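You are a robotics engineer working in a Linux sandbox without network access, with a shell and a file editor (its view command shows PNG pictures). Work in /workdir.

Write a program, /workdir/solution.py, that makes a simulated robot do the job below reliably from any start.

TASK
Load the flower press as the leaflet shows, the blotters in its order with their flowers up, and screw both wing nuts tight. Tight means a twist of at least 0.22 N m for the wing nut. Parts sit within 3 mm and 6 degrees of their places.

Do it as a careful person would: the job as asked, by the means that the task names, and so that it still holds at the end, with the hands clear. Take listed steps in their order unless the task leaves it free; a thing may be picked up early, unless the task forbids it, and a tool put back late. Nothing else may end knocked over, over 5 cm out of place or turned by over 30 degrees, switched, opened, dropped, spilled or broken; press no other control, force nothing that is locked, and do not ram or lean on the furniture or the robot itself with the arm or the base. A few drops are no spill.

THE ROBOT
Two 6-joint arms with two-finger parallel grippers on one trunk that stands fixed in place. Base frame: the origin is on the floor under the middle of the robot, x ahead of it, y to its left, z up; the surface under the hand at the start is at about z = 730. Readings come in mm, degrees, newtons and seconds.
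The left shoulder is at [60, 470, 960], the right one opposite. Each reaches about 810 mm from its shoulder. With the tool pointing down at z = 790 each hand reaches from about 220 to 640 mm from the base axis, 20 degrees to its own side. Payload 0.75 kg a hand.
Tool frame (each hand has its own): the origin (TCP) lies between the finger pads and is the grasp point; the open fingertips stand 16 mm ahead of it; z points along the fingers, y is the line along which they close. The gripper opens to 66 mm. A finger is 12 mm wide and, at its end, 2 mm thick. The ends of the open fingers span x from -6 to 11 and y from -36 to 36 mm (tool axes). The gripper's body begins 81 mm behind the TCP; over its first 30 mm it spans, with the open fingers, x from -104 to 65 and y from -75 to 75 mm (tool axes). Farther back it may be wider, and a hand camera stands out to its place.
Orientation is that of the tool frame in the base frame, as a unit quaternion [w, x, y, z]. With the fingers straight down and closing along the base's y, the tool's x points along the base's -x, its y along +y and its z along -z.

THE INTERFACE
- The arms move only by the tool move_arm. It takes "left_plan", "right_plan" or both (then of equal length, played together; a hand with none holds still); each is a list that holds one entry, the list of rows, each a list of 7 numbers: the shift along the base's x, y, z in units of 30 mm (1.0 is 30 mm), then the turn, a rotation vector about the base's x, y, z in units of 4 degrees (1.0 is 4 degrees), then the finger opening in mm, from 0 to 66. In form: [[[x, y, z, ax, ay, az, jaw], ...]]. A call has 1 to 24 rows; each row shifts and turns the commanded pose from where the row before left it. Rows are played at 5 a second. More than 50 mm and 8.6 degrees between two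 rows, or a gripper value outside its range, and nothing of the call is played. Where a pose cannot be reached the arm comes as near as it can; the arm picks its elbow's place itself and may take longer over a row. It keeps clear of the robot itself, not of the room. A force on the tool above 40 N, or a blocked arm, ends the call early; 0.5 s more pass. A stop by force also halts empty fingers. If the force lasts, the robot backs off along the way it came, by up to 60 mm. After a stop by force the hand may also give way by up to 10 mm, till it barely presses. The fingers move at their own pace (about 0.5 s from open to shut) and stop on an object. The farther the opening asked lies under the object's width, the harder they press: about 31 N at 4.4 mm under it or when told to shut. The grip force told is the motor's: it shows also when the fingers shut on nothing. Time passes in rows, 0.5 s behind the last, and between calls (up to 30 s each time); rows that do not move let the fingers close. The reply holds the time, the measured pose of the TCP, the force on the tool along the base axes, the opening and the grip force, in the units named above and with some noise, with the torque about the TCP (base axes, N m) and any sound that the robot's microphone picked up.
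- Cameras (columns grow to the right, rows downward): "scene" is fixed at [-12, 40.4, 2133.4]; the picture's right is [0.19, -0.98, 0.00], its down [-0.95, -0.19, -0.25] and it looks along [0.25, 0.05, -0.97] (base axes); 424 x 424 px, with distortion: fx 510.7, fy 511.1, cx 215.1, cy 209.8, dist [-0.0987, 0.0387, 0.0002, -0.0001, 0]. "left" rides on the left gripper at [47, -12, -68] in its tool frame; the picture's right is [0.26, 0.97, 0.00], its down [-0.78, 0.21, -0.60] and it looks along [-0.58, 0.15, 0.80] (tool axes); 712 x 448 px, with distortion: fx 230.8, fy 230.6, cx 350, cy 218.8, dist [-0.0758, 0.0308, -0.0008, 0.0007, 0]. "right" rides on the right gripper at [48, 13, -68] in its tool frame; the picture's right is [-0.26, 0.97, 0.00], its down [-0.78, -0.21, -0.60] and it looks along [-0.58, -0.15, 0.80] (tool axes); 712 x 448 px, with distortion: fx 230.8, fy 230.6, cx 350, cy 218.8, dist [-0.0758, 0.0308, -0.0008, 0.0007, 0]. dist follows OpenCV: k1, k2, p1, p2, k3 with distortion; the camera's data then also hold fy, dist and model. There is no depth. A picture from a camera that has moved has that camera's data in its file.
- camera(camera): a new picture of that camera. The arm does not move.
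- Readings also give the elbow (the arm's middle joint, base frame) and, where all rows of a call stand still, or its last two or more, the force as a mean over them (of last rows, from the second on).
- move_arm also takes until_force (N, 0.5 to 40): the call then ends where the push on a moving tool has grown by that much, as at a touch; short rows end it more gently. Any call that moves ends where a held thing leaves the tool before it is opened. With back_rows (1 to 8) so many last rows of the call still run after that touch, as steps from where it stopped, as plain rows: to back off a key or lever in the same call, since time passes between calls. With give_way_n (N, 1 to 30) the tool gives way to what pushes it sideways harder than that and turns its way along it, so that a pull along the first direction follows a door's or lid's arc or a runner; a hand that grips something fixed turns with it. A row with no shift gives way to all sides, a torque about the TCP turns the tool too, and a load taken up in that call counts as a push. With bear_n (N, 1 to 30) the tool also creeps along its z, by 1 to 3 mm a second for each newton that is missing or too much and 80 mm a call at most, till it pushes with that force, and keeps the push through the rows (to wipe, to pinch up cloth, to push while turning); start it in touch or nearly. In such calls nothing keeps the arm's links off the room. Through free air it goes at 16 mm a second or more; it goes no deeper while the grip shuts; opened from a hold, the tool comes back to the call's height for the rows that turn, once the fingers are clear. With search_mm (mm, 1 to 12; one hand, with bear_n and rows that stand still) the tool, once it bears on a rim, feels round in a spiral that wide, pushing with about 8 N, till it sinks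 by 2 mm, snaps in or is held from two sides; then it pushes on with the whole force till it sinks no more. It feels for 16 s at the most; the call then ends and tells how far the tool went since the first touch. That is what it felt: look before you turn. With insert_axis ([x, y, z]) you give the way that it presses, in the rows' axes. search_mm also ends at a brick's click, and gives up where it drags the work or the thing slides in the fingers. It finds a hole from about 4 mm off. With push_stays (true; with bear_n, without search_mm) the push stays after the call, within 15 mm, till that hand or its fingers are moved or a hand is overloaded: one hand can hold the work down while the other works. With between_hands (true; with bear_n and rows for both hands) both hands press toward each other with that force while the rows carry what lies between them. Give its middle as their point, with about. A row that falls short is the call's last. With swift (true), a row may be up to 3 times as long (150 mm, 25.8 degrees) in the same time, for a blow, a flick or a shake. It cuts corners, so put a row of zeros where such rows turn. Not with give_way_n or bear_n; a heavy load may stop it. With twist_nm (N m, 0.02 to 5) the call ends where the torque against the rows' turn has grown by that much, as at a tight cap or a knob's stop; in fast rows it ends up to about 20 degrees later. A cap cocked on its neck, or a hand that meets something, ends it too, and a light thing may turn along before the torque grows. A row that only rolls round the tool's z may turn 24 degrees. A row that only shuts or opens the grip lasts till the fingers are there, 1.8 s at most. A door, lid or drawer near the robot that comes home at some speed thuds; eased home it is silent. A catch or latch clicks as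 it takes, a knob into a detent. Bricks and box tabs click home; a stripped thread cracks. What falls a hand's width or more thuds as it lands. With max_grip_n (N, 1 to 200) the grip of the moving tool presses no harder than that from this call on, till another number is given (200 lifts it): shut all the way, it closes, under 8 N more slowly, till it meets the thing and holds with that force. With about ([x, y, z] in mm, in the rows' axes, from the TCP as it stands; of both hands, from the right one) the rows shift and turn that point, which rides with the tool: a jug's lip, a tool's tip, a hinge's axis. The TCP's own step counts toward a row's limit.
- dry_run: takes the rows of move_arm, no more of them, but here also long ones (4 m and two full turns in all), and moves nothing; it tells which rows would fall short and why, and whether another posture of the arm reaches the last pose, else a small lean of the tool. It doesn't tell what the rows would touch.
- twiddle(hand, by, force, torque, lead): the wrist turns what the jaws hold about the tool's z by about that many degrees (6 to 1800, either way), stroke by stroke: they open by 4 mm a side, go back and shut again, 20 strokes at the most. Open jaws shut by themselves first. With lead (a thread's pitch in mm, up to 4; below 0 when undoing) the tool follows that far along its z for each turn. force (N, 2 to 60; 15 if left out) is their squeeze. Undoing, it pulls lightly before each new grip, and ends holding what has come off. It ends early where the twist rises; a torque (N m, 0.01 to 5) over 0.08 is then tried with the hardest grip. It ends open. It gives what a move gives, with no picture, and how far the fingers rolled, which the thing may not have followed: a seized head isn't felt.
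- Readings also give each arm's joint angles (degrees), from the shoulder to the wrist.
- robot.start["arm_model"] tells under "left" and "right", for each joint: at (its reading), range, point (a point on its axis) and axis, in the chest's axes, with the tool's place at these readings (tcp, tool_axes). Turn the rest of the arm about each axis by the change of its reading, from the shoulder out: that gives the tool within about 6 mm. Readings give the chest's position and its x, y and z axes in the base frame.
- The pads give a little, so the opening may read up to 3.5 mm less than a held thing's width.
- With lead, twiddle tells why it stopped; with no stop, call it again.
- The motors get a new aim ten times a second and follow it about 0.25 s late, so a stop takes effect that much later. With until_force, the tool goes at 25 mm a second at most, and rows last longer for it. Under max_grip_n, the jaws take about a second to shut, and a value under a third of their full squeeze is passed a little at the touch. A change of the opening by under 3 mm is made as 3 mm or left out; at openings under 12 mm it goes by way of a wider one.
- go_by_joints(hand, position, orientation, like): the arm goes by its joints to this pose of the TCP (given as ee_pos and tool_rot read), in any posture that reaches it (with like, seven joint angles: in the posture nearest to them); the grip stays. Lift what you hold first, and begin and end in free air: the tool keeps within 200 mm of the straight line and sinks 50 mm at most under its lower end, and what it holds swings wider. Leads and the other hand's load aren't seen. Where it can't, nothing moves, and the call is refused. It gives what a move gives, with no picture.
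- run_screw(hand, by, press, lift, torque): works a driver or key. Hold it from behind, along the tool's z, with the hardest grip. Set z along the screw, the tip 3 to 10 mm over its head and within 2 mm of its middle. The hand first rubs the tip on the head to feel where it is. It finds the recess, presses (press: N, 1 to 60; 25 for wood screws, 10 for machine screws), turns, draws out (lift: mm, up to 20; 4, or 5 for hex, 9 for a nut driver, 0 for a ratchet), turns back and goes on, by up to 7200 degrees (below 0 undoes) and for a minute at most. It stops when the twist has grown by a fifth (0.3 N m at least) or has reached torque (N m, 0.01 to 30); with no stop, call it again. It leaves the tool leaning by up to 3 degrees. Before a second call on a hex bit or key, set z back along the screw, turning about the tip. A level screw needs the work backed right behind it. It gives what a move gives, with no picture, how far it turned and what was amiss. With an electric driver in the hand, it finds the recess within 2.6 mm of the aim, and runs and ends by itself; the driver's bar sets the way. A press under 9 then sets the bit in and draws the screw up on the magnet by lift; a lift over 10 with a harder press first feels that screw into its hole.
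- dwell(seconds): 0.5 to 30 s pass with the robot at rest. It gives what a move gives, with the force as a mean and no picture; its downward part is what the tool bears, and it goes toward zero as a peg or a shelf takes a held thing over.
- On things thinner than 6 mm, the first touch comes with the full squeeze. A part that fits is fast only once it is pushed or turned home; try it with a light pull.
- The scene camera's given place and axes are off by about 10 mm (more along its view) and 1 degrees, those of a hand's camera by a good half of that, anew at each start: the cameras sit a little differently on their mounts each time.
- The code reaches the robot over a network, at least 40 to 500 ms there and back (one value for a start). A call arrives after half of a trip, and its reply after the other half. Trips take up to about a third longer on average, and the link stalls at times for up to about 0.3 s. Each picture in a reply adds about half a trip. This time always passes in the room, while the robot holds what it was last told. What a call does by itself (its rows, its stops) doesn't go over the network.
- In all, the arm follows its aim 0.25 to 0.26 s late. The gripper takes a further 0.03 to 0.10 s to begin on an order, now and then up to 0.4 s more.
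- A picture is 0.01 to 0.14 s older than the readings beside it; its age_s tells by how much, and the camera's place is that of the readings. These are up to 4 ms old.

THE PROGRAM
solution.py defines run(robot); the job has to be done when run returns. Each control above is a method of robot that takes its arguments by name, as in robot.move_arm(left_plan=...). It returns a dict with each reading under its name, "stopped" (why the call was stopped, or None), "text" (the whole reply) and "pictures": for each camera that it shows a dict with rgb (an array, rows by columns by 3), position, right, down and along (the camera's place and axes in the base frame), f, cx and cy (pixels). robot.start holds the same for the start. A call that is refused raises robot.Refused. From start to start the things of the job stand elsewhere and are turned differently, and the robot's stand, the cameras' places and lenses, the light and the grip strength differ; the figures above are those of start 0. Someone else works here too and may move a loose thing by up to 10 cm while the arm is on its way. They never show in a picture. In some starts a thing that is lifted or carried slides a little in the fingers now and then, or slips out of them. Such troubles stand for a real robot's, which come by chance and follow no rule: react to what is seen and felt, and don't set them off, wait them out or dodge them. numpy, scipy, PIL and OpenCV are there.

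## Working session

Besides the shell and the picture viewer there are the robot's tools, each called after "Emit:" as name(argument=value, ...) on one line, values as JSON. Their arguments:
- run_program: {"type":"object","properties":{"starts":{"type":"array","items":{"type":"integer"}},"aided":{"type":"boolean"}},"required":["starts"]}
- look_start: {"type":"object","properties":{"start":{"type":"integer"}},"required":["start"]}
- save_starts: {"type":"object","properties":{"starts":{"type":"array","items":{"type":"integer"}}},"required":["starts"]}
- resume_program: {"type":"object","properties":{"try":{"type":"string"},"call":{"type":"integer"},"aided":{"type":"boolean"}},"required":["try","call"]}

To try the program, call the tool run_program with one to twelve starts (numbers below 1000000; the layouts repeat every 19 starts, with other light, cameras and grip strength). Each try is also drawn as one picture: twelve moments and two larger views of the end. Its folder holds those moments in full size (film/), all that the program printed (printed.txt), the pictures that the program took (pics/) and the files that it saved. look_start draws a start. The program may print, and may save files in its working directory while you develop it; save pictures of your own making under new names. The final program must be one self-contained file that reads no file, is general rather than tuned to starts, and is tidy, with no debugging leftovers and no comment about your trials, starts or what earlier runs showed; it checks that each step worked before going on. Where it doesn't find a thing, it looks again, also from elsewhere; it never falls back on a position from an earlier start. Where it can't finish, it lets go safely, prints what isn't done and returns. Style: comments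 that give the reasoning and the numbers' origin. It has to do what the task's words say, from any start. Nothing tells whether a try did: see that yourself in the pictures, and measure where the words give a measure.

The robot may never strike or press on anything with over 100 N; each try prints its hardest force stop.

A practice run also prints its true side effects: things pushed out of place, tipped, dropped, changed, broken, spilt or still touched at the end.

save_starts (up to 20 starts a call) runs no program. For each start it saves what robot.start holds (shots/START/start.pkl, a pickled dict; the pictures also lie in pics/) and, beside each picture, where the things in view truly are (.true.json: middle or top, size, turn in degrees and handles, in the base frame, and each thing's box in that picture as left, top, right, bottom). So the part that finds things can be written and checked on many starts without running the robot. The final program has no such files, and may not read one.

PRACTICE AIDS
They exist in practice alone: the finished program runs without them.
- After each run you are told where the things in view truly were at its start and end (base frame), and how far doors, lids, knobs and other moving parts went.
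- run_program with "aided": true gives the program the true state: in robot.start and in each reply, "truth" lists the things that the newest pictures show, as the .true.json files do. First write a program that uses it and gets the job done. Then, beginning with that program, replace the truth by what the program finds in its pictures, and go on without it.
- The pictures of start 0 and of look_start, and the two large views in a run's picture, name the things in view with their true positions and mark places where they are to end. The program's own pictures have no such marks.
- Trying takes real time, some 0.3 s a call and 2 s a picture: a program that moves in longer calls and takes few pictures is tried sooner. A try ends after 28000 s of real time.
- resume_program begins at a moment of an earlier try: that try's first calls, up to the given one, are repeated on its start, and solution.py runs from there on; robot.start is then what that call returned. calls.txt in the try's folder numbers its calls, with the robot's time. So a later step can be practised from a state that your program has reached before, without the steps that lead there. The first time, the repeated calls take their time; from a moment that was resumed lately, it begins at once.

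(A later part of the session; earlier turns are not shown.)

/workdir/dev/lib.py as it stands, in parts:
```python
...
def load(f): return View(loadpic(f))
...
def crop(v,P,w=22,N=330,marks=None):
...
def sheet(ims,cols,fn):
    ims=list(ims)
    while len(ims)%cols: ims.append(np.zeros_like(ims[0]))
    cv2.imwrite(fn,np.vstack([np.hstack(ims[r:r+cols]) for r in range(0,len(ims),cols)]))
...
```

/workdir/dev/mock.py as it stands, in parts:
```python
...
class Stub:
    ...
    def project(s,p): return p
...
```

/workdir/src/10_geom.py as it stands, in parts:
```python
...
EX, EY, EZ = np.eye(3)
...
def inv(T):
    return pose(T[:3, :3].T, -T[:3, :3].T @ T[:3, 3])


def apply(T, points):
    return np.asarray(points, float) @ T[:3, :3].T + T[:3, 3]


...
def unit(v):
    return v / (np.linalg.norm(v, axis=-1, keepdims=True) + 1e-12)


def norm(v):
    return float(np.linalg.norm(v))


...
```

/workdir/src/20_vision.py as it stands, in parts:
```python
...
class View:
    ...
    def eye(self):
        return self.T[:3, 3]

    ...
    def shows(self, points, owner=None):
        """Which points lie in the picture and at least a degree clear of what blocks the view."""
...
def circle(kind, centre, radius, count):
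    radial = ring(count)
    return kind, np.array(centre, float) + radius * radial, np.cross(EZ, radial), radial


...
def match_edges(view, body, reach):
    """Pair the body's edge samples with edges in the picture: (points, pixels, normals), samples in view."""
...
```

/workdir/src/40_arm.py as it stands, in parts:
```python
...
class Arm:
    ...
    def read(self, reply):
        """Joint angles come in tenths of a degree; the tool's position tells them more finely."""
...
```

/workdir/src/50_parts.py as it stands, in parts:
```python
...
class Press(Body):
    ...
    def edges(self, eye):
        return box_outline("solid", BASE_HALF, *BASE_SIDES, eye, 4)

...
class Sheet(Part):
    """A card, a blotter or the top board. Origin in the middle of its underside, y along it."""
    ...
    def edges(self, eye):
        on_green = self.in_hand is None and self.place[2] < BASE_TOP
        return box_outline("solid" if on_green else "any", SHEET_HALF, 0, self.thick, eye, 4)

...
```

View /workdir/runs/028_start38/film.png

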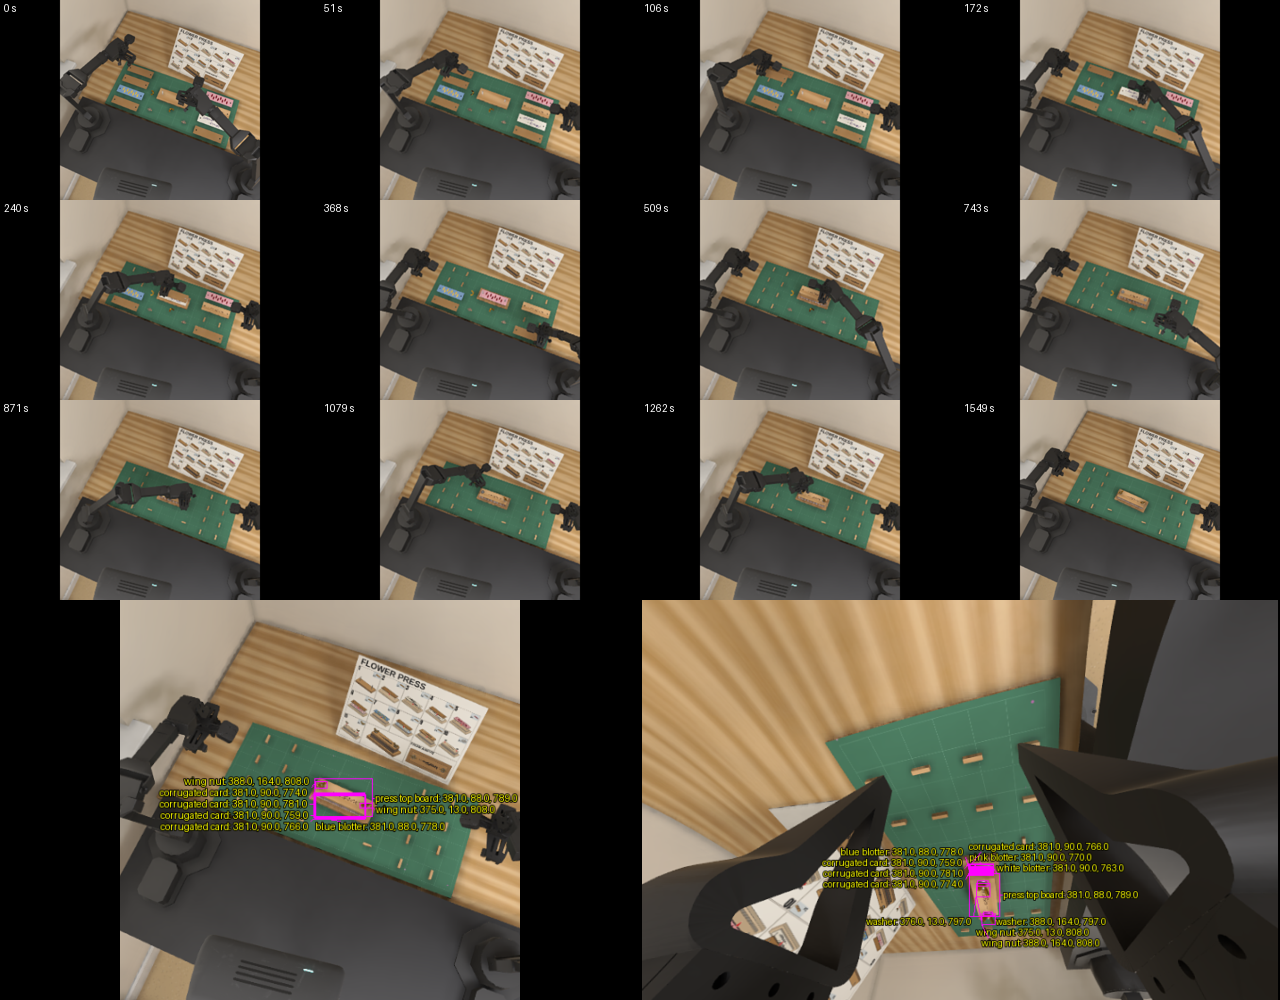

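```bash
cd /workdir && awk '$1>=553 || /^  \[/' runs/028_start38/out.txt | cut -c1-150 | sed -n 1,400p | grep -v "^[0-9]*   held" | awk '{printf "%s\n",$0}' | sed 's/  */ /g' | head -330
```

```text
553 brass [7.85 7.43 3.13 2.41 2.11]
553 stock [20.11 -1.26] [] [[-54.0, -10.0, 7.0], [-2.0, 140.0, 7.0], [233.0, -120.0, -2.0], [240.0, 109.0, -2.0], [-186.0, 56.0, -2.0]]
553 ===== 12 start_nut (1,) t=690
557 nut? [-54. -10. 7.] (array([-48.75, -6.89, 7.03]), array([0.95, 0.3 , 0. ]), '0.89')
557 move nut stand left 13 9.5 lean 46
560 part [-48.73 -6.88 7. ] [0.95 0.3 ] 0 3 True
560 TROUBLE the wing nut isn't where it was
587 brass [7.22 6.6 3.13 2.6 2.12]
587 stock [20.07 -1.09] [] [[-54.0, -10.0, 7.0], [8.0, 139.0, 7.0], [230.0, -117.0, -2.0], [-175.0, 270.0, -2.0], [212.0, -292.0, -2.0]]
592 nut? [-54. -10. 7.] (array([-48.91, -6.78, 6.96]), array([0.96, 0.3 , 0. ]), '0.89')
592 move nut stand left 13 9.5 lean 46
595 part [-49.53 -6.79 7. ] [0.95 0.3 ] 6 6 True
597 part [-48.72 -6.77 7.03] [0.96 0.27] 54 57 True
601 part [-49.81 -5.94 7.42] [0.95 0.31] 11 14 True
601 at grip [ 0.83 -0.44 -0.75 -4.14 0.96 2.11]
602 opening 8.9
604 to 9 [ -70. -100. 0.61] [0.07 0.05 1. ] [ 71.58 41.71 99.94 -78.6 28.17 -112.86]
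621 nut? [ -69. -100. 10.] (array([ -69.41, -101.58, 0.07]), array([0.02, 0.01, 1. ]), '0.84')
625 part [ -69.9 -101.28 0.02] [-0. 0.] 53 61 True
629 part [ -69.83 -101.16 0.14] [-0.01 0. ] 62 67 True
636 part [ -69.81 -101.17 0.12] [-0.01 0. ] 64 69 True
636 at grip [ 0.8 -0.2 0.17 0.02 0.55 0.13]
637 opening 34.7
642 press [19.69 -1.51] 0.2 35 35 True
663 hover [ 0.27 -0.75 3.43]
665 down [-1.01 0.37 -4.41]
668 pushed [-1.07 0.67 -5.2 ]
671 started [-0.86 0.5 -6.14]
675 ===== 13 start_nut (2,) t=907
680 nut? [ 8. 139. 7.] (array([ 8.55, 132.91, 7.22]), array([ 0.97, 0.22, -0.05]), '0.94')
680 move nut stand left 19 9.5 lean 38
684 part [ 7.97 132.77 7.47] [0.99 0.09] 29 29 True
687 part [ 7.64 133.12 7.77] [0.95 0.29] 40 47 True
697 part [ 8.15 133.42 8.63] [0.95 0.29] 43 57 True
697 at grip [ 6.38 3.95 -1.47 2.09 1.79 -1.52]
698 opening 0.0
699 TROUBLE the fingers missed the wing nut
726 brass [6.89 3.12 2.71 2.21 2.01]
726 stock [19.41 -0.8 ] [] [[1.0, 138.0, 7.0], [232.0, -118.0, -2.0], [-175.0, 270.0, -2.0], [240.0, 97.0, -2.0], [-188.0, 55.0, -2.0]]
731 nut? [ 1. 138. 7.] (array([ 6.36, 127.47, 7.15]), array([ 0.95, -0.32, -0.01]), '0.88')
731 move nut stand left 12 9.5 lean 39
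735 part [ 6.59 127.75 7.57] [ 0.95 -0.33] 9 9 True
739 part [ 5.72 127.96 7.09] [ 0.98 -0.18] 37 46 True
745 part [ 5.88 127.92 7.09] [ 0.97 -0.26] 43 64 True
745 at grip [-0.51 -0.6 0.44 -0.11 -0.37 -4.56]
746 opening 9.0
748 to 13 [ 70. 145. 1.22] [ 0.15 -0.08 0.98] [ 14.48 35.34 120.99 116.6 37.3 -104.44]
762 nut? [ 71. 144. 10.] (array([ 72.37, 143.95, 0.28]), array([0.05, 0.01, 1. ]), '0.73')
765 part [ 71.39 144. 0.06] [-0. -0.] 52 60 True
767 part [ 71.43 144.13 0.06] [-0.01 -0. ] 63 67 True
769 part [ 71.35 144.16 0.14] [-0.01 -0.01] 65 69 True
769 at grip [ 0.15 -0.47 -0.38 0.16 -0.3 -0.03]
770 opening 34.7
775 press [18.93 -1.12] -0.3 28 28 True
791 hover [ 1.91 -1.06 5.44]
793 down [-0.28 0.55 -2.2 ]
796 pushed [-1.91 0.92 -4.49]
799 started [-1.78 1.62 -5.77]
803 ===== 14 screw_down (1, 0.12) t=1121
807 press [13.85 1.26] -2.2 22 22 True
807 on bolt [ 0.1 -0.43 6.14] 158 0.89 1
809 press [13.79 1.11] -2.3 22 22 True
809 on bolt [ 0.03 -0.38 6. ] 158 0.84 1
811 press [13.68 1.22] -2.3 21 21 True
811 on bolt [-0.16 -0.4 6.26] 158 0.86 1
815 stroke 179 False 0.04 [0.0, 0.3, 7.0]
819 press [13.68 1.37] -2.2 21 21 True
819 on bolt [-0.11 -0.4 5.58] -21 0.91 1
823 stroke 179 False 0.08 [-0.5, -0.6, 5.5]
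827 press [13.48 1.52] -2.2 21 21 True
827 on bolt [-0.15 -0.63 5.34] 159 0.81 1
831 stroke 180 False 0.05 [-1.2, 0.6, 6.8]
835 press [13.72 1.43] -2.3 21 21 True
835 on bolt [-0.18 -0.64 5.08] -20 0.90 1
839 stroke 180 False -0.02 [1.6, -1.1, 9.0]
843 press [13.85 1.5 ] -2.3 21 21 True
843 on bolt [-0.13 -0.61 4.48] 160 0.84 1
848 stroke 180 False 0.06 [0.0, -0.3, 7.4]
852 press [13.47 1.91] -2.0 21 21 True
852 on bolt [-0.11 -0.54 3.8 ] -19 0.79 1
857 stroke 179 False 0.03 [-1.3, 2.0, 4.7]
861 press [13.26 2.92] -1.7 20 21 True
861 on bolt [-0.15 -0.68 3.37] 161 0.86 1
866 stroke 180 False 0.06 [-1.0, 0.0, 5.8]
870 press [12.45 3.44] -1.4 20 21 True
870 on bolt [-0.18 -0.56 2.87] -19 0.80 1
876 stroke 179 False 0.05 [0.6, -0.9, 6.2]
880 press [11.89 4.05] -0.9 20 21 True
880 on bolt [-0.2 -0.69 2.57] 162 0.77 1
885 stroke 180 False 0.05 [1.0, -0.1, 6.5]
889 press [11.74 4.12] -0.8 20 21 True
889 on bolt [-0.26 -0.75 2.31] -18 0.86 1
897 stroke 180 False 0.0 [2.4, -0.6, 5.3]
901 press [10.77 4.56] -0.3 20 21 True
901 on bolt [-0.26 -0.81 1.86] 163 0.79 1
 [905 move_arm] stopped in row 6 (left hand): the torque grew by the amount asked; the commanded pose is now the measured one
905 stroke 71 True -0.15 [-0.4, -0.6, 1.4]
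908 step 19 0.06 [2.2, -2.2, 8.6]
910 step 13 0.16 [1.4, -1.6, 5.3]
912 step 7 0.14 [2.8, -2.6, 5.2]
914 step 2 0.19 [2.3, -2.1, 5.6]
917 press [9.79 5.5 ] 0.1 49 50 True
917 on bolt [-0.26 -0. 1.17] 72 0.89 1
920 ===== 15 screw_down (-1, 0.12) t=1297
923 press [9.77 5.31] 0.2 68 68 True
923 on bolt [0.03 0.12 5.93] 146 0.93 1
925 press [9.76 5.17] 0.1 61 61 True
925 on bolt [-0.11 0.17 6.18] 147 0.88 1
927 press [9.78 5.21] 0.1 50 50 True
927 on bolt [-0.11 -0.02 6.17] 146 0.91 1
932 stroke 180 False 0.02 [0.5, -1.2, 8.9]
936 press [9.81 5.07] 0.2 54 54 True
936 on bolt [-0.17 -0.03 5.82] -33 0.86 1
942 stroke 180 False 0.03 [-2.9, 3.7, 4.5]
946 press [9.72 4.45] 0.3 52 52 True
946 on bolt [-0.12 -0.02 5.23] 147 0.88 1
951 stroke 179 False 0.05 [-2.0, 1.6, 5.6]
955 press [9.15 4.82] -0.0 50 50 True
955 on bolt [-0.07 0. 4.7 ] -32 0.90 1
960 stroke 179 False 0.08 [-0.3, 1.5, 7.1]
964 press [9. 4.84] -0.1 49 49 True
964 on bolt [-0.12 0.03 4.25] 148 0.85 1
975 stroke 180 False 0.07 [1.0, -0.4, 7.1]
979 press [8.67 5.21] -0.3 49 50 True
979 on bolt [-0.2 -0.09 3.92] -31 0.90 1
987 stroke 179 False 0.04 [-1.2, 2.1, 4.1]
991 press [8.42 5.35] -0.5 47 47 True
991 on bolt [-0.17 -0.04 3.31] 150 0.89 1
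996 stroke 179 False 0.08 [0.9, -1.2, 2.9]
1000 press [7.15 6.1 ] -1.2 47 47 True
1000 on bolt [-0.2 -0.21 3.14] -29 0.86 1
1005 stroke 180 False 0.07 [-4.6, 4.8, -0.1]
1009 press [5.26 7.06] -2.4 46 46 True
1009 on bolt [-0.14 -0.14 2.38] 150 0.93 1
1016 stroke 179 False 0.04 [-1.2, 1.8, 3.3]
1020 press [4.32 7.61] -2.9 45 45 True
1020 on bolt [-0.19 -0.22 2.05] -29 0.84 1
1025 stroke 179 False 0.06 [1.8, -3.6, 6.9]
1029 press [2.61 9.2 ] -4.2 42 42 True
1029 on bolt [-0.26 -0.23 1.57] 152 0.75 1
 [1034 move_arm] stopped in row 6 (left hand): the torque grew by the amount asked; the commanded pose is now the measured one
1034 stroke 78 True -0.1 [0.8, -1.8, 1.0]
1037 step 14 0.13 [-3.2, 3.9, 2.3]
1039 step 8 0.17 [-2.7, 2.9, 4.0]
1042 press [2.53 7.28] -4.1 25 25 True
1042 on bolt [-0.05 0.54 0.95] 66 0.87 1
1045 ===== 16 screw_down (-1, 0.33) t=1471
1048 press [2.74 7.32] -4.2 40 40 True
1048 on bolt [-0.17 0.49 1.03] 67 0.84 1
1050 press [2.54 7.34] -4.1 29 29 True
1050 on bolt [-0.21 0.48 1.2 ] 67 0.90 1
1052 press [2.39 7.38] -4.1 25 25 True
1052 on bolt [-0.11 0.55 1.28] 66 0.93 1
1056 step 6 0.19 [-1.7, 1.1, 14.5]
1058 step 0 0.17 [2.0, -4.0, 15.3]
1060 step -5 0.20 [-0.1, -1.7, 12.7]
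1063 step -9 0.25 [-0.1, -1.4, 19.1]
1065 step -15 0.33 [-1.3, 0.9, 18.5]
1067 step -21 0.32 [-1.9, -0.3, 17.2]
1069 step -26 0.37 [-0.7, -0.7, 18.4]
1071 step -33 0.32 [3.6, -7.2, 16.0]
1073 step -38 0.43 [-0.1, -2.3, 16.9]
1076 press [2.73 7.35] -4.4 15 15 True
1076 on bolt [ 0.11 0.16 -0.68] 29 0.66 19
1077 ===== 17 screw_down (1, 0.33) t=1513
1080 press [2.76 7.83] -4.5 70 70 True
1080 on bolt [-0.35 -0.01 1.17] 68 0.88 1
1082 press [2.76 7.82] -4.5 61 61 True
1082 on bolt [-0.29 0.03 1.18] 68 0.86 1
1084 press [2.75 7.88] -4.5 53 53 True
1084 on bolt [-0.26 0.12 1.3 ] 68 0.89 1
1088 step -5 0.12 [1.6, -2.0, 13.3]
1090 step -11 0.17 [1.1, -1.3, 14.2]
1092 step -16 0.23 [2.3, -1.9, 15.9]
1094 step -22 0.28 [2.3, -3.1, 13.7]
1096 step -28 0.39 [2.4, -1.8, 15.6]
1099 press [1.87 8.1 ] -5.1 37 37 True
1099 on bolt [ 0.23 -0.1 0.44] 42 0.71 1
1100 ===== 18 slide_back () t=1544
1103 END t=1549 cpu=129
```

```bash
cd /workdir && cat > dev/lg.sh <<'E'
#!/bin/bash
# lg.sh run_dir from to [grep -v pattern]
awk -v a=$2 -v b=$3 '{n=$1; if($1 ~ /^\[/){n=substr($1,2)}; if(n+0>=a && n+0<=b) print}' runs/$1/out.txt | sed 's/  */ /g; s/np.float64//g; s/array//g; s/, dtype=float32//g' | grep -v "${4:-^$}" | cut -c1-${5:-170}
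E
chmod +x dev/lg.sh; dev/lg.sh 028_start40 360 550 ; echo; dev/lg.sh 028_start49 410 580
```

```text
360 held [ 0. -0.01 0.03 0.31 0.17 0. ] 0.88 1 33 True
363 hover [ 1.04 -1.07 4.15]
365 held [-0.09 0.03 0.15 0.14 -0.53 -0.01] 0.91 1 33 True
365 down [-0.21 0.21 -3.69]
367 held [ 0.36 -0.07 -0.56 0.01 -2.93 -0.02] 0.91 1 33 True
367 pushed [ 0.19 -0.14 -3.67]
369 held [ 0.01 -0.03 0.02 0.13 -0.78 -0.02] 0.85 1 33 True
382 held [-0.05 0.02 0.06 0.01 -0.66 -0.04] 0.88 1 33 True
394 hover [ 0.85 -0.35 5.67]
396 held [-1.26 -0.69 0.07 -1.09 8.02 0.07] 0.65 3 32 True
396 down [-0.35 0.23 -8.9 ]
398 held [ 2.17 1.51 -3.34 -1.35 4.41 0.03] 0.28 3 24 True
398 TROUBLE the washer isn't in the fingers as it was
401 held [-6.17 2.59 6.67 -3.11 20.68 0.67] 0.47 3 34 True
441 brass [9.98 9.3 1.96]
441 stock [20.43 -1.35] [('wa', -105, 144, 0), ('wa', -105, -115, 8)] [[148.0, -93.0, 7.0], [134.0, -12.0, 7.0], [-240.0, 182.0, -2.0]]
441 take washer left [-105.12 143.77 0.41] [ 0. -3.1 12.5] [ 0. 0. -1.]
445 part [-105. 142.6 0.32] [ 0. -0.] 28 47 True
448 part [-104.66 142.74 0.22] [ 0. -0.] 27 47 True
457 part [-104.86 142.57 0.09] [ 0. -0.] 23 47 True
457 TROUBLE the washer isn't where it was
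484 brass [8.43 8.41]
484 stock [20.53 -1.32] [('wa', -105, -115, 8), ('wa', -105, 144, 0)] [[150.0, -95.0, 7.0], [136.0, -3.0, 7.0]]
484 take washer left [-105.27 143.95 0.22] [ 0. -3.1 12.5] [ 0. 0. -1.]
488 part [-104.31 142.76 0.16] [ 0. -0.] 27 47 True
491 part [-104.3 142.77 0.04] [ 0. -0.] 28 47 True
494 part [-104.47 142.65 -0.13] [ 0. -0.] 26 47 True
494 at grip [ 0.11 -0.55 0.38 0.01 0.06 0.02]
495 opening 0.0
496 TROUBLE the fingers missed the washer
523 brass [9.35 8.69 2.02 1.7 ]
523 stock [20.42 -1.56] [('wa', -105, -115, 8), ('wa', -106, 143, 0)] [[135.0, -11.0, 7.0], [150.0, -96.0, 7.0], [235.0, 28.0, -2.0], [-207.0, 213.0, -2.0]]
523 take washer left [-106.09 143.09 0.04] [ 0. 3.1 12.5] [ 0. 0. -1.]
527 part [-105.03 142.57 -0.04] [-0. 0.] 29 47 True
531 part [-105.14 142.54 -0.16] [-0. 0.] 30 47 True
533 part [-105.12 142.34 -0.28] [-0. 0.] 29 46 True
533 at grip [ 0.95 -0.15 -0.14 -0.09 -0.09 0. ]
534 opening 18.5
 [535 move_arm] stopped in row 9 (left hand): the held thing left the tool; the commanded pose is now the measured one
535 TROUBLE the left arm was stopped: stopped in row 9 (left hand): the held thing left the tool; the commanded pose is now the measured one
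544 END t=748 cpu=73

412 held [-1.91 -0.2 2.88 -1.46 -0.18 0.09] 0.68 3 31 True
420 hover [ 1.53 -1.1 5.8 ]
422 held [-0.1 -0.05 0.1 -0.33 -0.09 0.03] 0.88 1 32 True
422 down [ 0.36 -0.27 -0.97]
424 held [-0.03 0.01 0.05 -0.17 0.22 0. ] 0.78 3 32 True
432 held [ 0.42 0.01 -0.92 -1.38 0.72 0.15] 0.75 3 32 True
438 hover [ 1.33 -0.85 4.41]
440 held [-0.32 -0.05 0.78 0.26 -0.33 -0.03] 0.91 1 32 True
440 down [-0.16 -0.02 -4.72]
442 held [-0.01 -0.01 -0.03 0.09 -0.08 -0.01] 0.97 1 32 True
442 pushed [ 1.57 -0.97 -4.72]
444 held [ 2.67 0.08 -3.83 1.71 -5.7 -0.03] 0.81 2 32 True
444 bottom 12.40198656260619
448 washer [ 0.09 -0.42 -0.03] 37 47
448 ===== 10 load_washer (-1,) t=487
448 take washer right [-105.22 -115.26 8.02] [-0. -0.85 12.9 ] [ 0. 0.34 -0.94]
452 part [-104.5 -114.29 7.97] [-0. 0.] 30 47 True
458 part [-104.28 -113.66 7.9 ] [-0. 0.] 23 45 True
460 part [-104.11 -112.88 7.83] [-0. 0.01] 16 44 True
460 TROUBLE the washer isn't where it was
487 brass [8.5 6.57 2.53 2.37 2.24]
487 stock [22.21 0.22] [('wa', -105, -115, 8)] [[137.0, -26.0, 7.0], [105.0, 115.0, 7.0], [240.0, -159.0, -2.0], [206.0, -163.0, -2.0], [197.0, -69.0, -2.0]]
487 take washer right [-105.15 -115.02 8.31] [-0. -0.85 12.9 ] [ 0. 0.34 -0.94]
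491 part [-104.57 -114.31 8.31] [-0. 0.] 30 47 True
495 part [-104.28 -113.73 8.23] [-0. 0.] 24 45 True
498 part [-104.2 -113.06 8.16] [-0. 0.01] 17 44 True
498 TROUBLE the washer isn't where it was
525 brass [8.16 6.81 2.82 2.71 2.5 ]
525 stock [22.25 0.17] [('wa', -105, -115, 8)] [[130.0, -30.0, 7.0], [105.0, 115.0, 7.0], [196.0, -75.0, -2.0], [240.0, 0.0, -2.0], [222.0, 118.0, -2.0]]
525 take washer right [-105.06 -115.05 8.15] [-0. -0.85 12.9 ] [ 0. 0.34 -0.94]
529 part [-104.45 -114.21 8.13] [-0. 0.] 32 47 True
534 part [-104.41 -113.59 8.05] [0. 0.] 24 45 True
537 part [-104.34 -112.89 7.96] [0. 0.] 17 44 True
537 TROUBLE the washer isn't where it was
564 brass [7.12 6.96 3.83 1.43]
564 stock [22.14 0.12] [('wa', -105, -115, 8)] [[147.0, -27.0, 7.0], [103.0, 117.0, 7.0], [192.0, -99.0, -2.0], [216.0, -165.0, -2.0]]
564 take washer right [-105.4 -115.27 8.32] [-0. -0.85 12.9 ] [ 0. 0.34 -0.94]
568 part [-104.49 -114.36 8.3 ] [0. 0.] 32 47 True
571 part [-104.28 -113.84 8.24] [0. 0.] 24 45 True
577 part [-104.05 -113.05 8.14] [0. 0.] 18 44 True
577 TROUBLE the washer isn't where it was
580 END t=696 cpu=81
```

```bash
cd /workdir && ls runs/028_start44/film/; python3 -c "
import cv2
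im=cv2.imread('runs/028_start44/film.png');print(im.shape)
c=im[720:860,230:450];cv2.imwrite('tmp/a.png',cv2.resize(c,None,fx=4,fy=4,interpolation=cv2.INTER_CUBIC))"
```

```text
00_0s.png
01_49s.png
02_96s.png
03_149s.png
04_231s.png
05_319s.png
06_487s.png
07_645s.png
08_804s.png
09_992s.png
10_1164s.png
11_1374s.png
(1000, 1280, 3)
```

View /workdir/tmp/a.png

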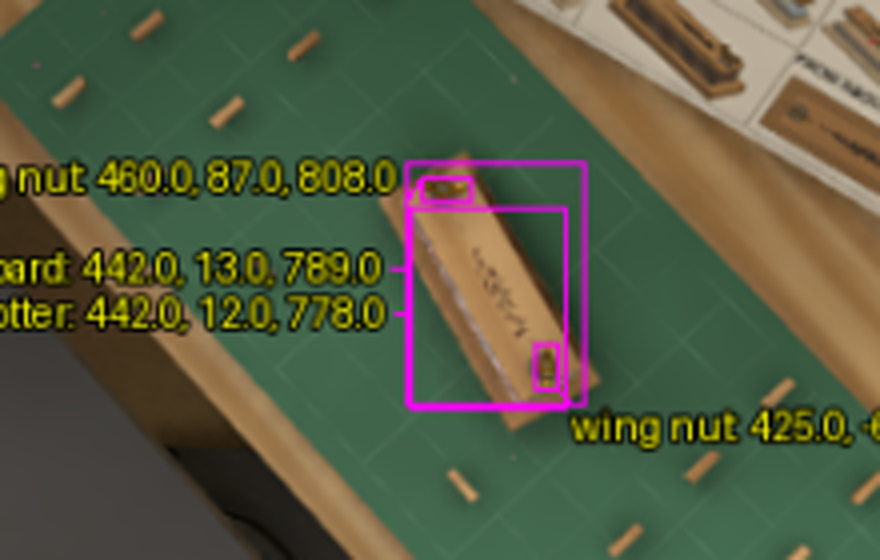

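```bash
cd /workdir && cat >> dev/lib.py <<'E'
def kept(d):
    """[(call, name, views, bodies)] of a try, built lazily"""
    return pickle.load(open('/workdir/runs/%s/kept.pkl'%d,'rb'))
def revive(d,e):
    n,name,vs,bs=e;bodies=[];views=[]
    for t,k,T,held in bs:
        b=Sheet(k,T) if t=='Sheet' else globals()[t](T)
        if held: b.in_hand=np.eye(4)
        bodies.append(b)
    for vn,T,sc in vs:
        f=[f for f in glob.glob('/workdir/runs/%s/pics/%03d_*.png'%(d,vn))]
        if vn==0: continue
        v=load(f[0]);v.T=T;v.screens=[(None if o is None else bodies[o],a,t) for o,a,t in sc];views.append(v)
    return views,bodies
def kshow(d,ns,w=26,N=250,cols=5,dots=True,fn='/workdir/tmp/a.png'):
    ims=[]
    for e in kept(d):
        if e[0] in ns:
            vs,bs=revive(d,e)
            for v in vs:
                if not bs: continue
                b=bs[0];at=apply(b.T,[0,0,10 if getattr(b,'kind','')=='wing nut' else 0])
                im=crop(v,at,w,N)
                if dots:
                    c=v.eye;z=unit(at-c);x=unit(np.cross(z,EZ));y=np.cross(z,x)
                    E=b.edges(apply(inv(b.T),v.eye));P=apply(b.T,np.vstack([q[1] for q in E]));vis=v.shows(P,b)
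                    (pts,px,nn),_=match_edges(v,b,2);good=apply(b.T,pts[abs(((v.project(apply(b.T,pts))-px)*nn).sum(1))<1]) if len(pts) else []
                    for Q,col in ((P[~vis],(128,128,128)),(P[vis],(0,0,255)),(good,(255,255,0))):
                        for m in Q:
                            dd=m-c;dd=dd/(dd@z)*norm(at-c);cv2.circle(im,(int((dd@x+w)/2/w*N),int((dd@y+w)/2/w*N)),1,col,-1)
                cv2.putText(im,'%d %s'%(e[0],e[1]),(4,14),0,.5,(255,255,255),1);ims.append(im)
    sheet(ims,cols,fn)
E
python3 - <<'E'
exec(open('/workdir/dev/lib.py').read())
kshow('028_start40',[360,365,367,369,382,396,398,401,445,457],fn='tmp/b.png')
kshow('028_start49',[412,422,440,442,444,448,452,458,460,577],fn='tmp/c.png')
cv2.imwrite('tmp/b.png',np.vstack([cv2.imread('tmp/b.png'),cv2.imread('tmp/c.png')]))
E
```

```text
Traceback (most recent call last):
  File "<stdin>", line 2, in <module>
  File "<string>", line 88, in kshow
  File "<string>", line 82, in revive
IndexError: list index out of range
```

View /workdir/tmp/b.png

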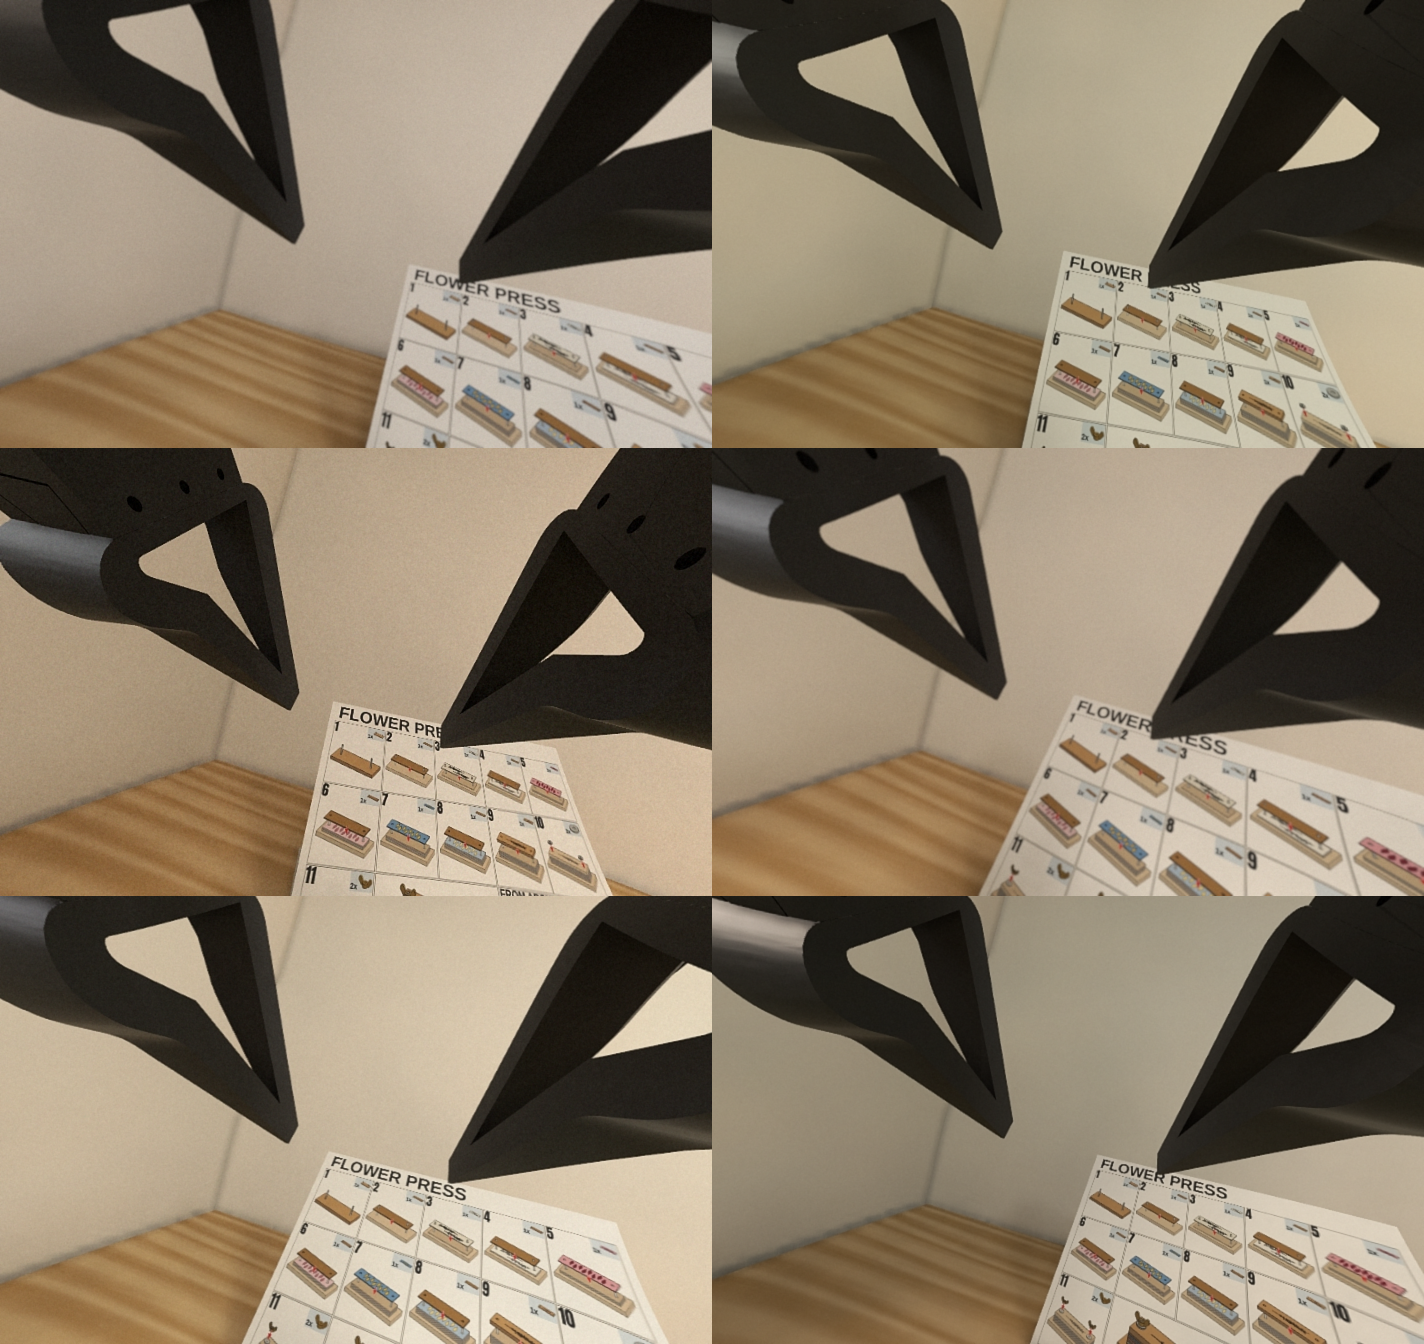

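```bash
cd /workdir && ls runs/028_start40/pics | wc -l; ls runs/028_start40/pics | grep png | tr '\n' ' ' | cut -c1-900; echo; ls runs/028_start40/pics | grep png | tail -3; grep -c camera runs/028_start40/calls.txt; tail -3 runs/028_start40/calls.txt; du -sh runs/028_start40 runs; df -h /workdir | tail -1
```

```text
304
000_left.png 000_right.png 000_scene.png 012_right.png 016_right.png 020_right.png 024_right.png 030_left.png 033_left.png 037_left.png 041_left.png 044_left.png 048_left.png 050_left.png 053_left.png 056_left.png 059_left.png 061_left.png 066_left.png 068_left.png 070_left.png 073_left.png 077_left.png 082_right.png 084_right.png 087_right.png 090_right.png 093_right.png 095_right.png 108_right.png 111_right.png 113_right.png 115_right.png 120_right.png 124_left.png 127_left.png 131_left.png 134_left.png 137_left.png 139_left.png 142_left.png 144_left.png 146_left.png 149_left.png 153_left.png 158_right.png 161_right.png 163_right.png 167_right.png 169_right.png 171_right.png 177_right.png 182_right.png 184_right.png 186_right.png 191_right.png 194_right.png 196_right.png 206_right.png 209_right.png 211_right.png 214_right.png 216_right.png 225_right.png 227_right.png 230_right.png 234_

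575_left.png
579_left.png
581_left.png
149
542 743.7 s move_arm
543 744.8 s move_arm
544 747.9 s move_arm
75M	runs/028_start40
4.4G	runs
/dev/vda        252G  6.6G   75G   9% /
```

```bash
cd /workdir && python3 - <<'E'
f='dev/lib.py';s=open(f).read()
s=s.replace("""        f=[f for f in glob.glob('/workdir/runs/%s/pics/%03d_*.png'%(d,vn))]
        if vn==0: continue
        v=load(f[0]);""","""        if vn==0: continue
        v=load(picfile(d,vn));""")
s=s.replace("def revive(d,e):","""_PF={}
def picfile(d,n):
    if d not in _PF:
        log=pickle.load(open('/workdir/runs/%s/log.pkl'%d,'rb'))['log']
        first=int(open('/workdir/runs/%s/out.txt'%d).readline().split()[0])
        cams=[i+1+first for i,e in enumerate(log) if e[0]=='camera']
        fs=sorted(glob.glob('/workdir/runs/%s/pics/*.png'%d),key=lambda f:int(os.path.basename(f).split('_')[0]))
        _PF[d]=dict(zip(cams,fs[-len(cams):]))
    return _PF[d][n]
def revive(d,e):""")
open(f,'w').write(s)
E
python3 - <<'E'
exec(open('/workdir/dev/lib.py').read())
kshow('028_start40',[360,365,367,369,382,396,398,401,445,457],fn='tmp/b.png')
kshow('028_start49',[412,422,440,442,444,448,452,458,460,577],fn='tmp/c.png')
cv2.imwrite('tmp/b.png',np.vstack([cv2.imread('tmp/b.png'),cv2.imread('tmp/c.png')]))
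E
```

```text
(no output)
```

View /workdir/tmp/b.png

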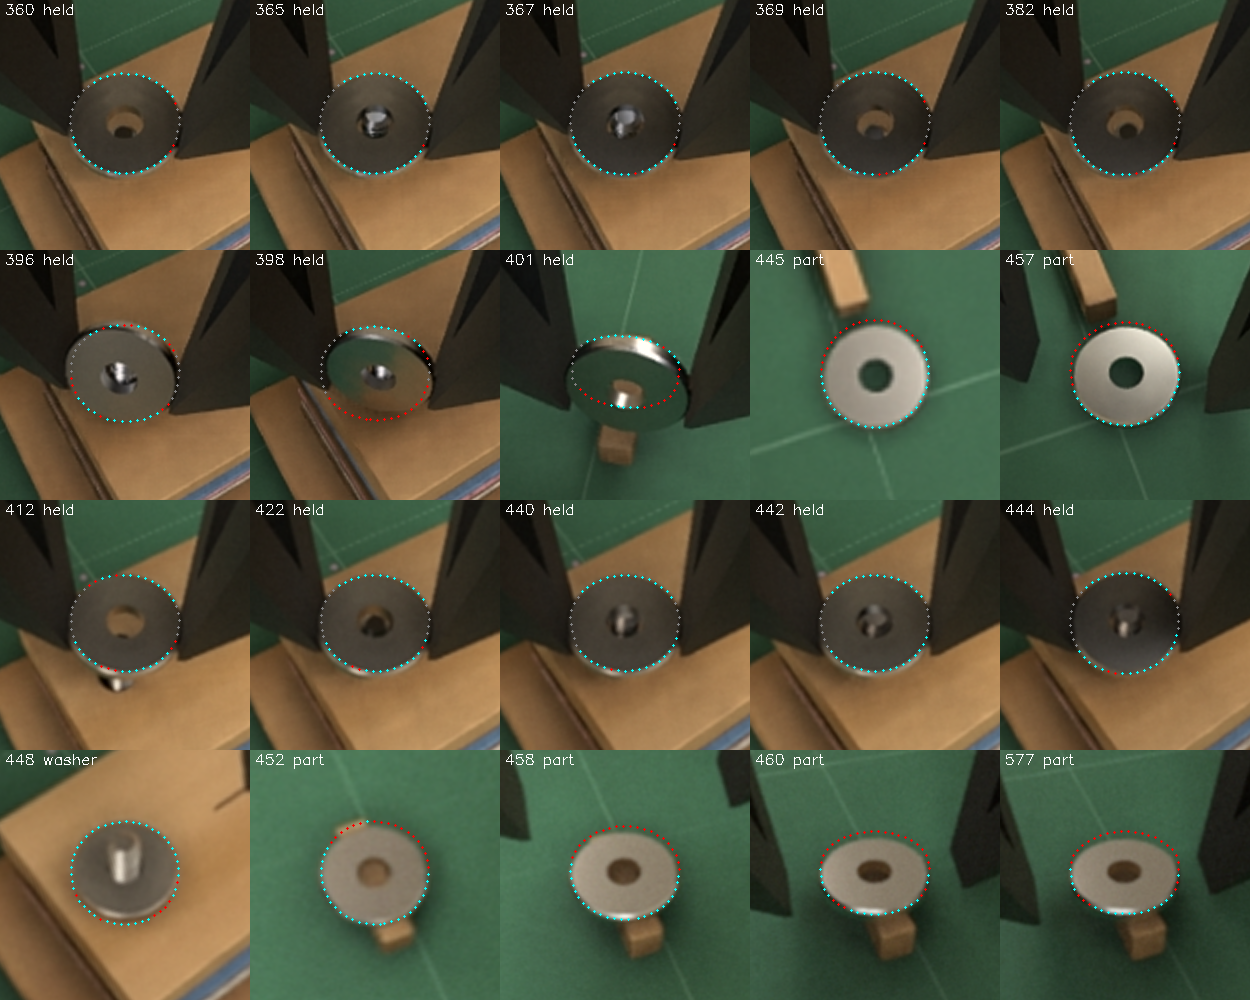

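```bash
cd /workdir && dev/lg.sh 028_start44 470 1040 "held\|brass\|on bolt" 130 | awk '/ press /{printf "P%s%s,%s ",$3,$4,$5; next} / stroke /{printf "| %s s%s %s %s%s%s\n",$1,$3,$5,$6,$7,$8; next} {print}' | cut -c1-170
```

```text
473 part [-76.81 -29.56 7.73] [ 0.96 -0.28] 52 63 True
473 at grip [ -2.67 -1.1 -1.21 -1.21 2.06 -10.52]
474 opening 8.9
476 to 19 [-70. -65. 1.81] [ 0.22 -0.13 0.97] [ 67.3 45.65 94.27 -89.71 26.84 154.59]
495 nut? [-68. -66. 11.] (([-68.08, -67.74, 0.08]), ([-0.01, -0.02, 1. ]), '0.95')
498 part [-68.14 -67.54 0.14] [-0. -0.02] 53 57 True
501 part [-68.15 -67.71 0.11] [-0. -0.01] 58 61 True
503 part [-68.15 -67.79 0.07] [ 0.01 -0. ] 62 62 True
503 at grip [ 0.09 -0.1 0.89 -0.24 0.54 0.15]
504 opening 34.8
P[20.17-0.14],-0.3 525 hover [0.45 0.38 1.86]
527 down [ 1.16 0.7 -1.11]
530 pushed [ 0.17 -0.05 -4.55]
533 started [ 0.51 0.46 -5.22]
537 ===== 13 start_nut (2,) t=678
543 nut? [-179. 292. -2.] (([-189.19, 299.14, -1.45]), ([ 0.94, 0.34, -0. ]), '0.89')
543 move nut stand left 16 9.5 lean 32
546 part [-188.9 298.99 -0.86] [0.92 0.38] 33 33 True
549 part [-189.24 299.34 -1.55] [0.95 0.32] 46 60 True
559 part [-189. 298.91 -1.53] [0.95 0.32] 46 57 True
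559 at grip [7.89 1.24 0.19 0.99 0.06 0.55]
560 opening 8.5
562 to 14 [-35. 145. 1.21] [0.16 0.06 0.98] [ 28.54 31.46 128.19 119.24 32.14 168.36]
581 nut? [-35. 144. 10.] (([-32.79, 143.95, 0.19]), ([0.02, 0.01, 1. ]), '0.86')
584 part [-32.97 144.36 0.05] [-0. 0.01] 54 60 True
587 part [-32.93 144.26 0.05] [-0. 0.] 66 68 True
597 part [-32.82 144.34 0.14] [-0.01 0. ] 64 71 True
597 at grip [-0.47 1.13 0.23 -0.25 -0.75 -0.17]
598 opening 34.8
P[20.10.06],-0.4 619 hover [ 0.7 -0.74 2.58]
621 down [-0.12 -1.4 -0.59]
637 hover [ 0.75 -0.94 4.58]
639 down [ 0.89 -1.96 0.34]
645 hover [ 1.24 -1.66 5.09]
647 down [ 1.1 -2.5 0.83]
662 hover [ 0.81 -0.59 4.43]
664 down [-0.2 -0.74 -3.89]
667 pushed [-0.78 -0.23 -4.74]
670 started [-0.51 -0.41 -6.18]
674 ===== 14 screw_down (1, 0.12) t=874
P[19.910.08],-0.3 P[19.890.13],-0.3 P[19.840.36],-0.3 | 687 s180 0.04 [0.4,1.0,6.9]
P[20.010.09],-0.3 | 697 s180 0.05 [2.0,-1.4,7.2]
P[19.890.07],-0.3 | 707 s180 0.07 [0.1,1.0,6.2]
P[19.770.53],0.1 | 717 s180 0.05 [-1.0,2.2,2.8]
P[20.32-0.08],-0.3 | 726 s180 0.08 [2.0,0.1,5.9]
P[20.38-0.06],-0.4 | 735 s179 0.04 [3.1,-2.5,7.6]
P[20.48-0.11],-0.4 | 747 s180 0.02 [0.4,0.9,3.4]
P[19.930.19],-0.1 | 757 s179 0.05 [1.9,-2.1,8.9]
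P[20.57-0.18],-0.3 | 767 s180 0.05 [-0.5,1.1,6.4]
P[20.61-0.27],-0.3 | 778 s180 0.09 [-1.3,2.5,4.3]
P[20.32-0.15],-0.2  [785 move_arm] stopped in row 6 (left hand): the torque grew by the amount asked; the commanded pose is now the measured one
| 785 s76 -0.14 [-0.3,-0.2,2.1]
788 step 12 0.13 [3.8, -2.9, 7.9]
790 step 6 0.14 [0.4, -1.3, 6.4]
792 step 0 0.23 [1.3, -1.0, 7.0]
P[18.610.21],-1.5 798 ===== 15 screw_down (-1, 0.12) t=1043
P[19.35-0.14],-1.6 P[19.3-0.14],-1.5 P[19.25-0.14],-1.5 | 811 s180 0.05 [1.1,0.2,12.9]
P[19.14-0.54],-1.8 824 TROUBLE the fingers missed the wing nut's hub
853 stock [ 9.18 -19.56] [] [[240.0, -37.0, -2.0], [-240.0, 180.0, -2.0]]
P[9.38,-19.86] P[9.43,-19.84] P[9.31,-19.8 | 871 s180 0.07 [2.0,3.8,9.1]
P[9.78,-20.22] | 879 s180 0.04 [0.0,-0.6,6.3]
P[10.56,-20.12] | 887 s180 0.0 [-0.4,0.0,5.7]
P[10.84,-20.3 | 895 s180 0.07 [0.6,-0.2,6.7]
P[11.16,-20.29] | 903 s180 0.01 [0.4,1.0,8.4]
P[11.22,-20.57] | 911 s180 0.04 [1.9,2.2,8.2]
P[11.84,-20.62] | 922 s180 0.07 [0.5,-0.2,5.9]
P[12.72,-20.53] | 930 s180 -0.01 [2.0,2.9,6.6]
P[12.99,-21.06]  [938 move_arm] stopped in row 3 (right hand): the torque grew by the amount asked; the commanded pose is now the measured one
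| 938 s31 -0.09 [-0.4,-0.1,3.2]
941 step 32 0.09 [-3.3, -3.5, 21.0]
943 step 26 0.13 [-2.9, -4.0, 19.4]
945 step 20 0.12 [-3.9, -3.8, 19.4]
947 step 14 0.14 [-2.9, -3.9, 20.8]
950 step 10 0.21 [-2.8, -2.9, 24.7]
P[14.52,-20.19] 956 ===== 16 screw_down (-1, 0.33) t=1271
P[14.53,-20.1 P[14.38,-20.09] P[14.49,-20.13] 967 step 8 -0.01 [1.1, 0.1, 14.0]
969 step 2 0.08 [0.0, 0.5, 13.3]
971 step -4 0.04 [4.1, 4.7, 14.7]
973 step -10 0.06 [0.5, 0.5, 14.1]
975 step -16 0.05 [1.2, 0.2, 12.7]
P[14.38,-19.08]  [984 move_arm] stopped in row 21 (right hand): the torque grew by the amount asked; the commanded pose is now the measured one
| 984 s155 -0.06 [-0.5,0.5,1.8]
987 step 5 0.12 [-1.1, -2.4, 2.0]
989 step -1 0.16 [-4.1, -4.2, 1.7]
991 step -7 0.23 [-1.5, -2.4, 2.7]
993 step -13 0.22 [-2.0, -3.4, 3.3]
995 step -18 0.34 [2.3, 2.2, 7.8]
997 step -24 0.31 [0.2, -0.3, 7.1]
999 step -30 0.38 [-4.5, -4.6, 2.4]
P[15.14,-18.41] 1005 ===== 17 screw_down (1, 0.33) t=1334
P[15.43,-18.23] P[15.52,-18.14] P[15.47,-18.15] 1018 step -10 0.21 [-3.1, 2.2, 14.4]
1020 step -16 0.24 [4.6, -3.7, 11.6]
1022 step -21 0.30 [-0.8, -0.6, 12.2]
1024 step -27 0.33 [2.8, -3.4, 13.3]
1026 step -33 0.38 [-2.2, 1.0, 10.7]
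P[12.72,-17.31] 1030 ===== 18 slide_back () t=1368
1033 END t=1374 cpu=107
```

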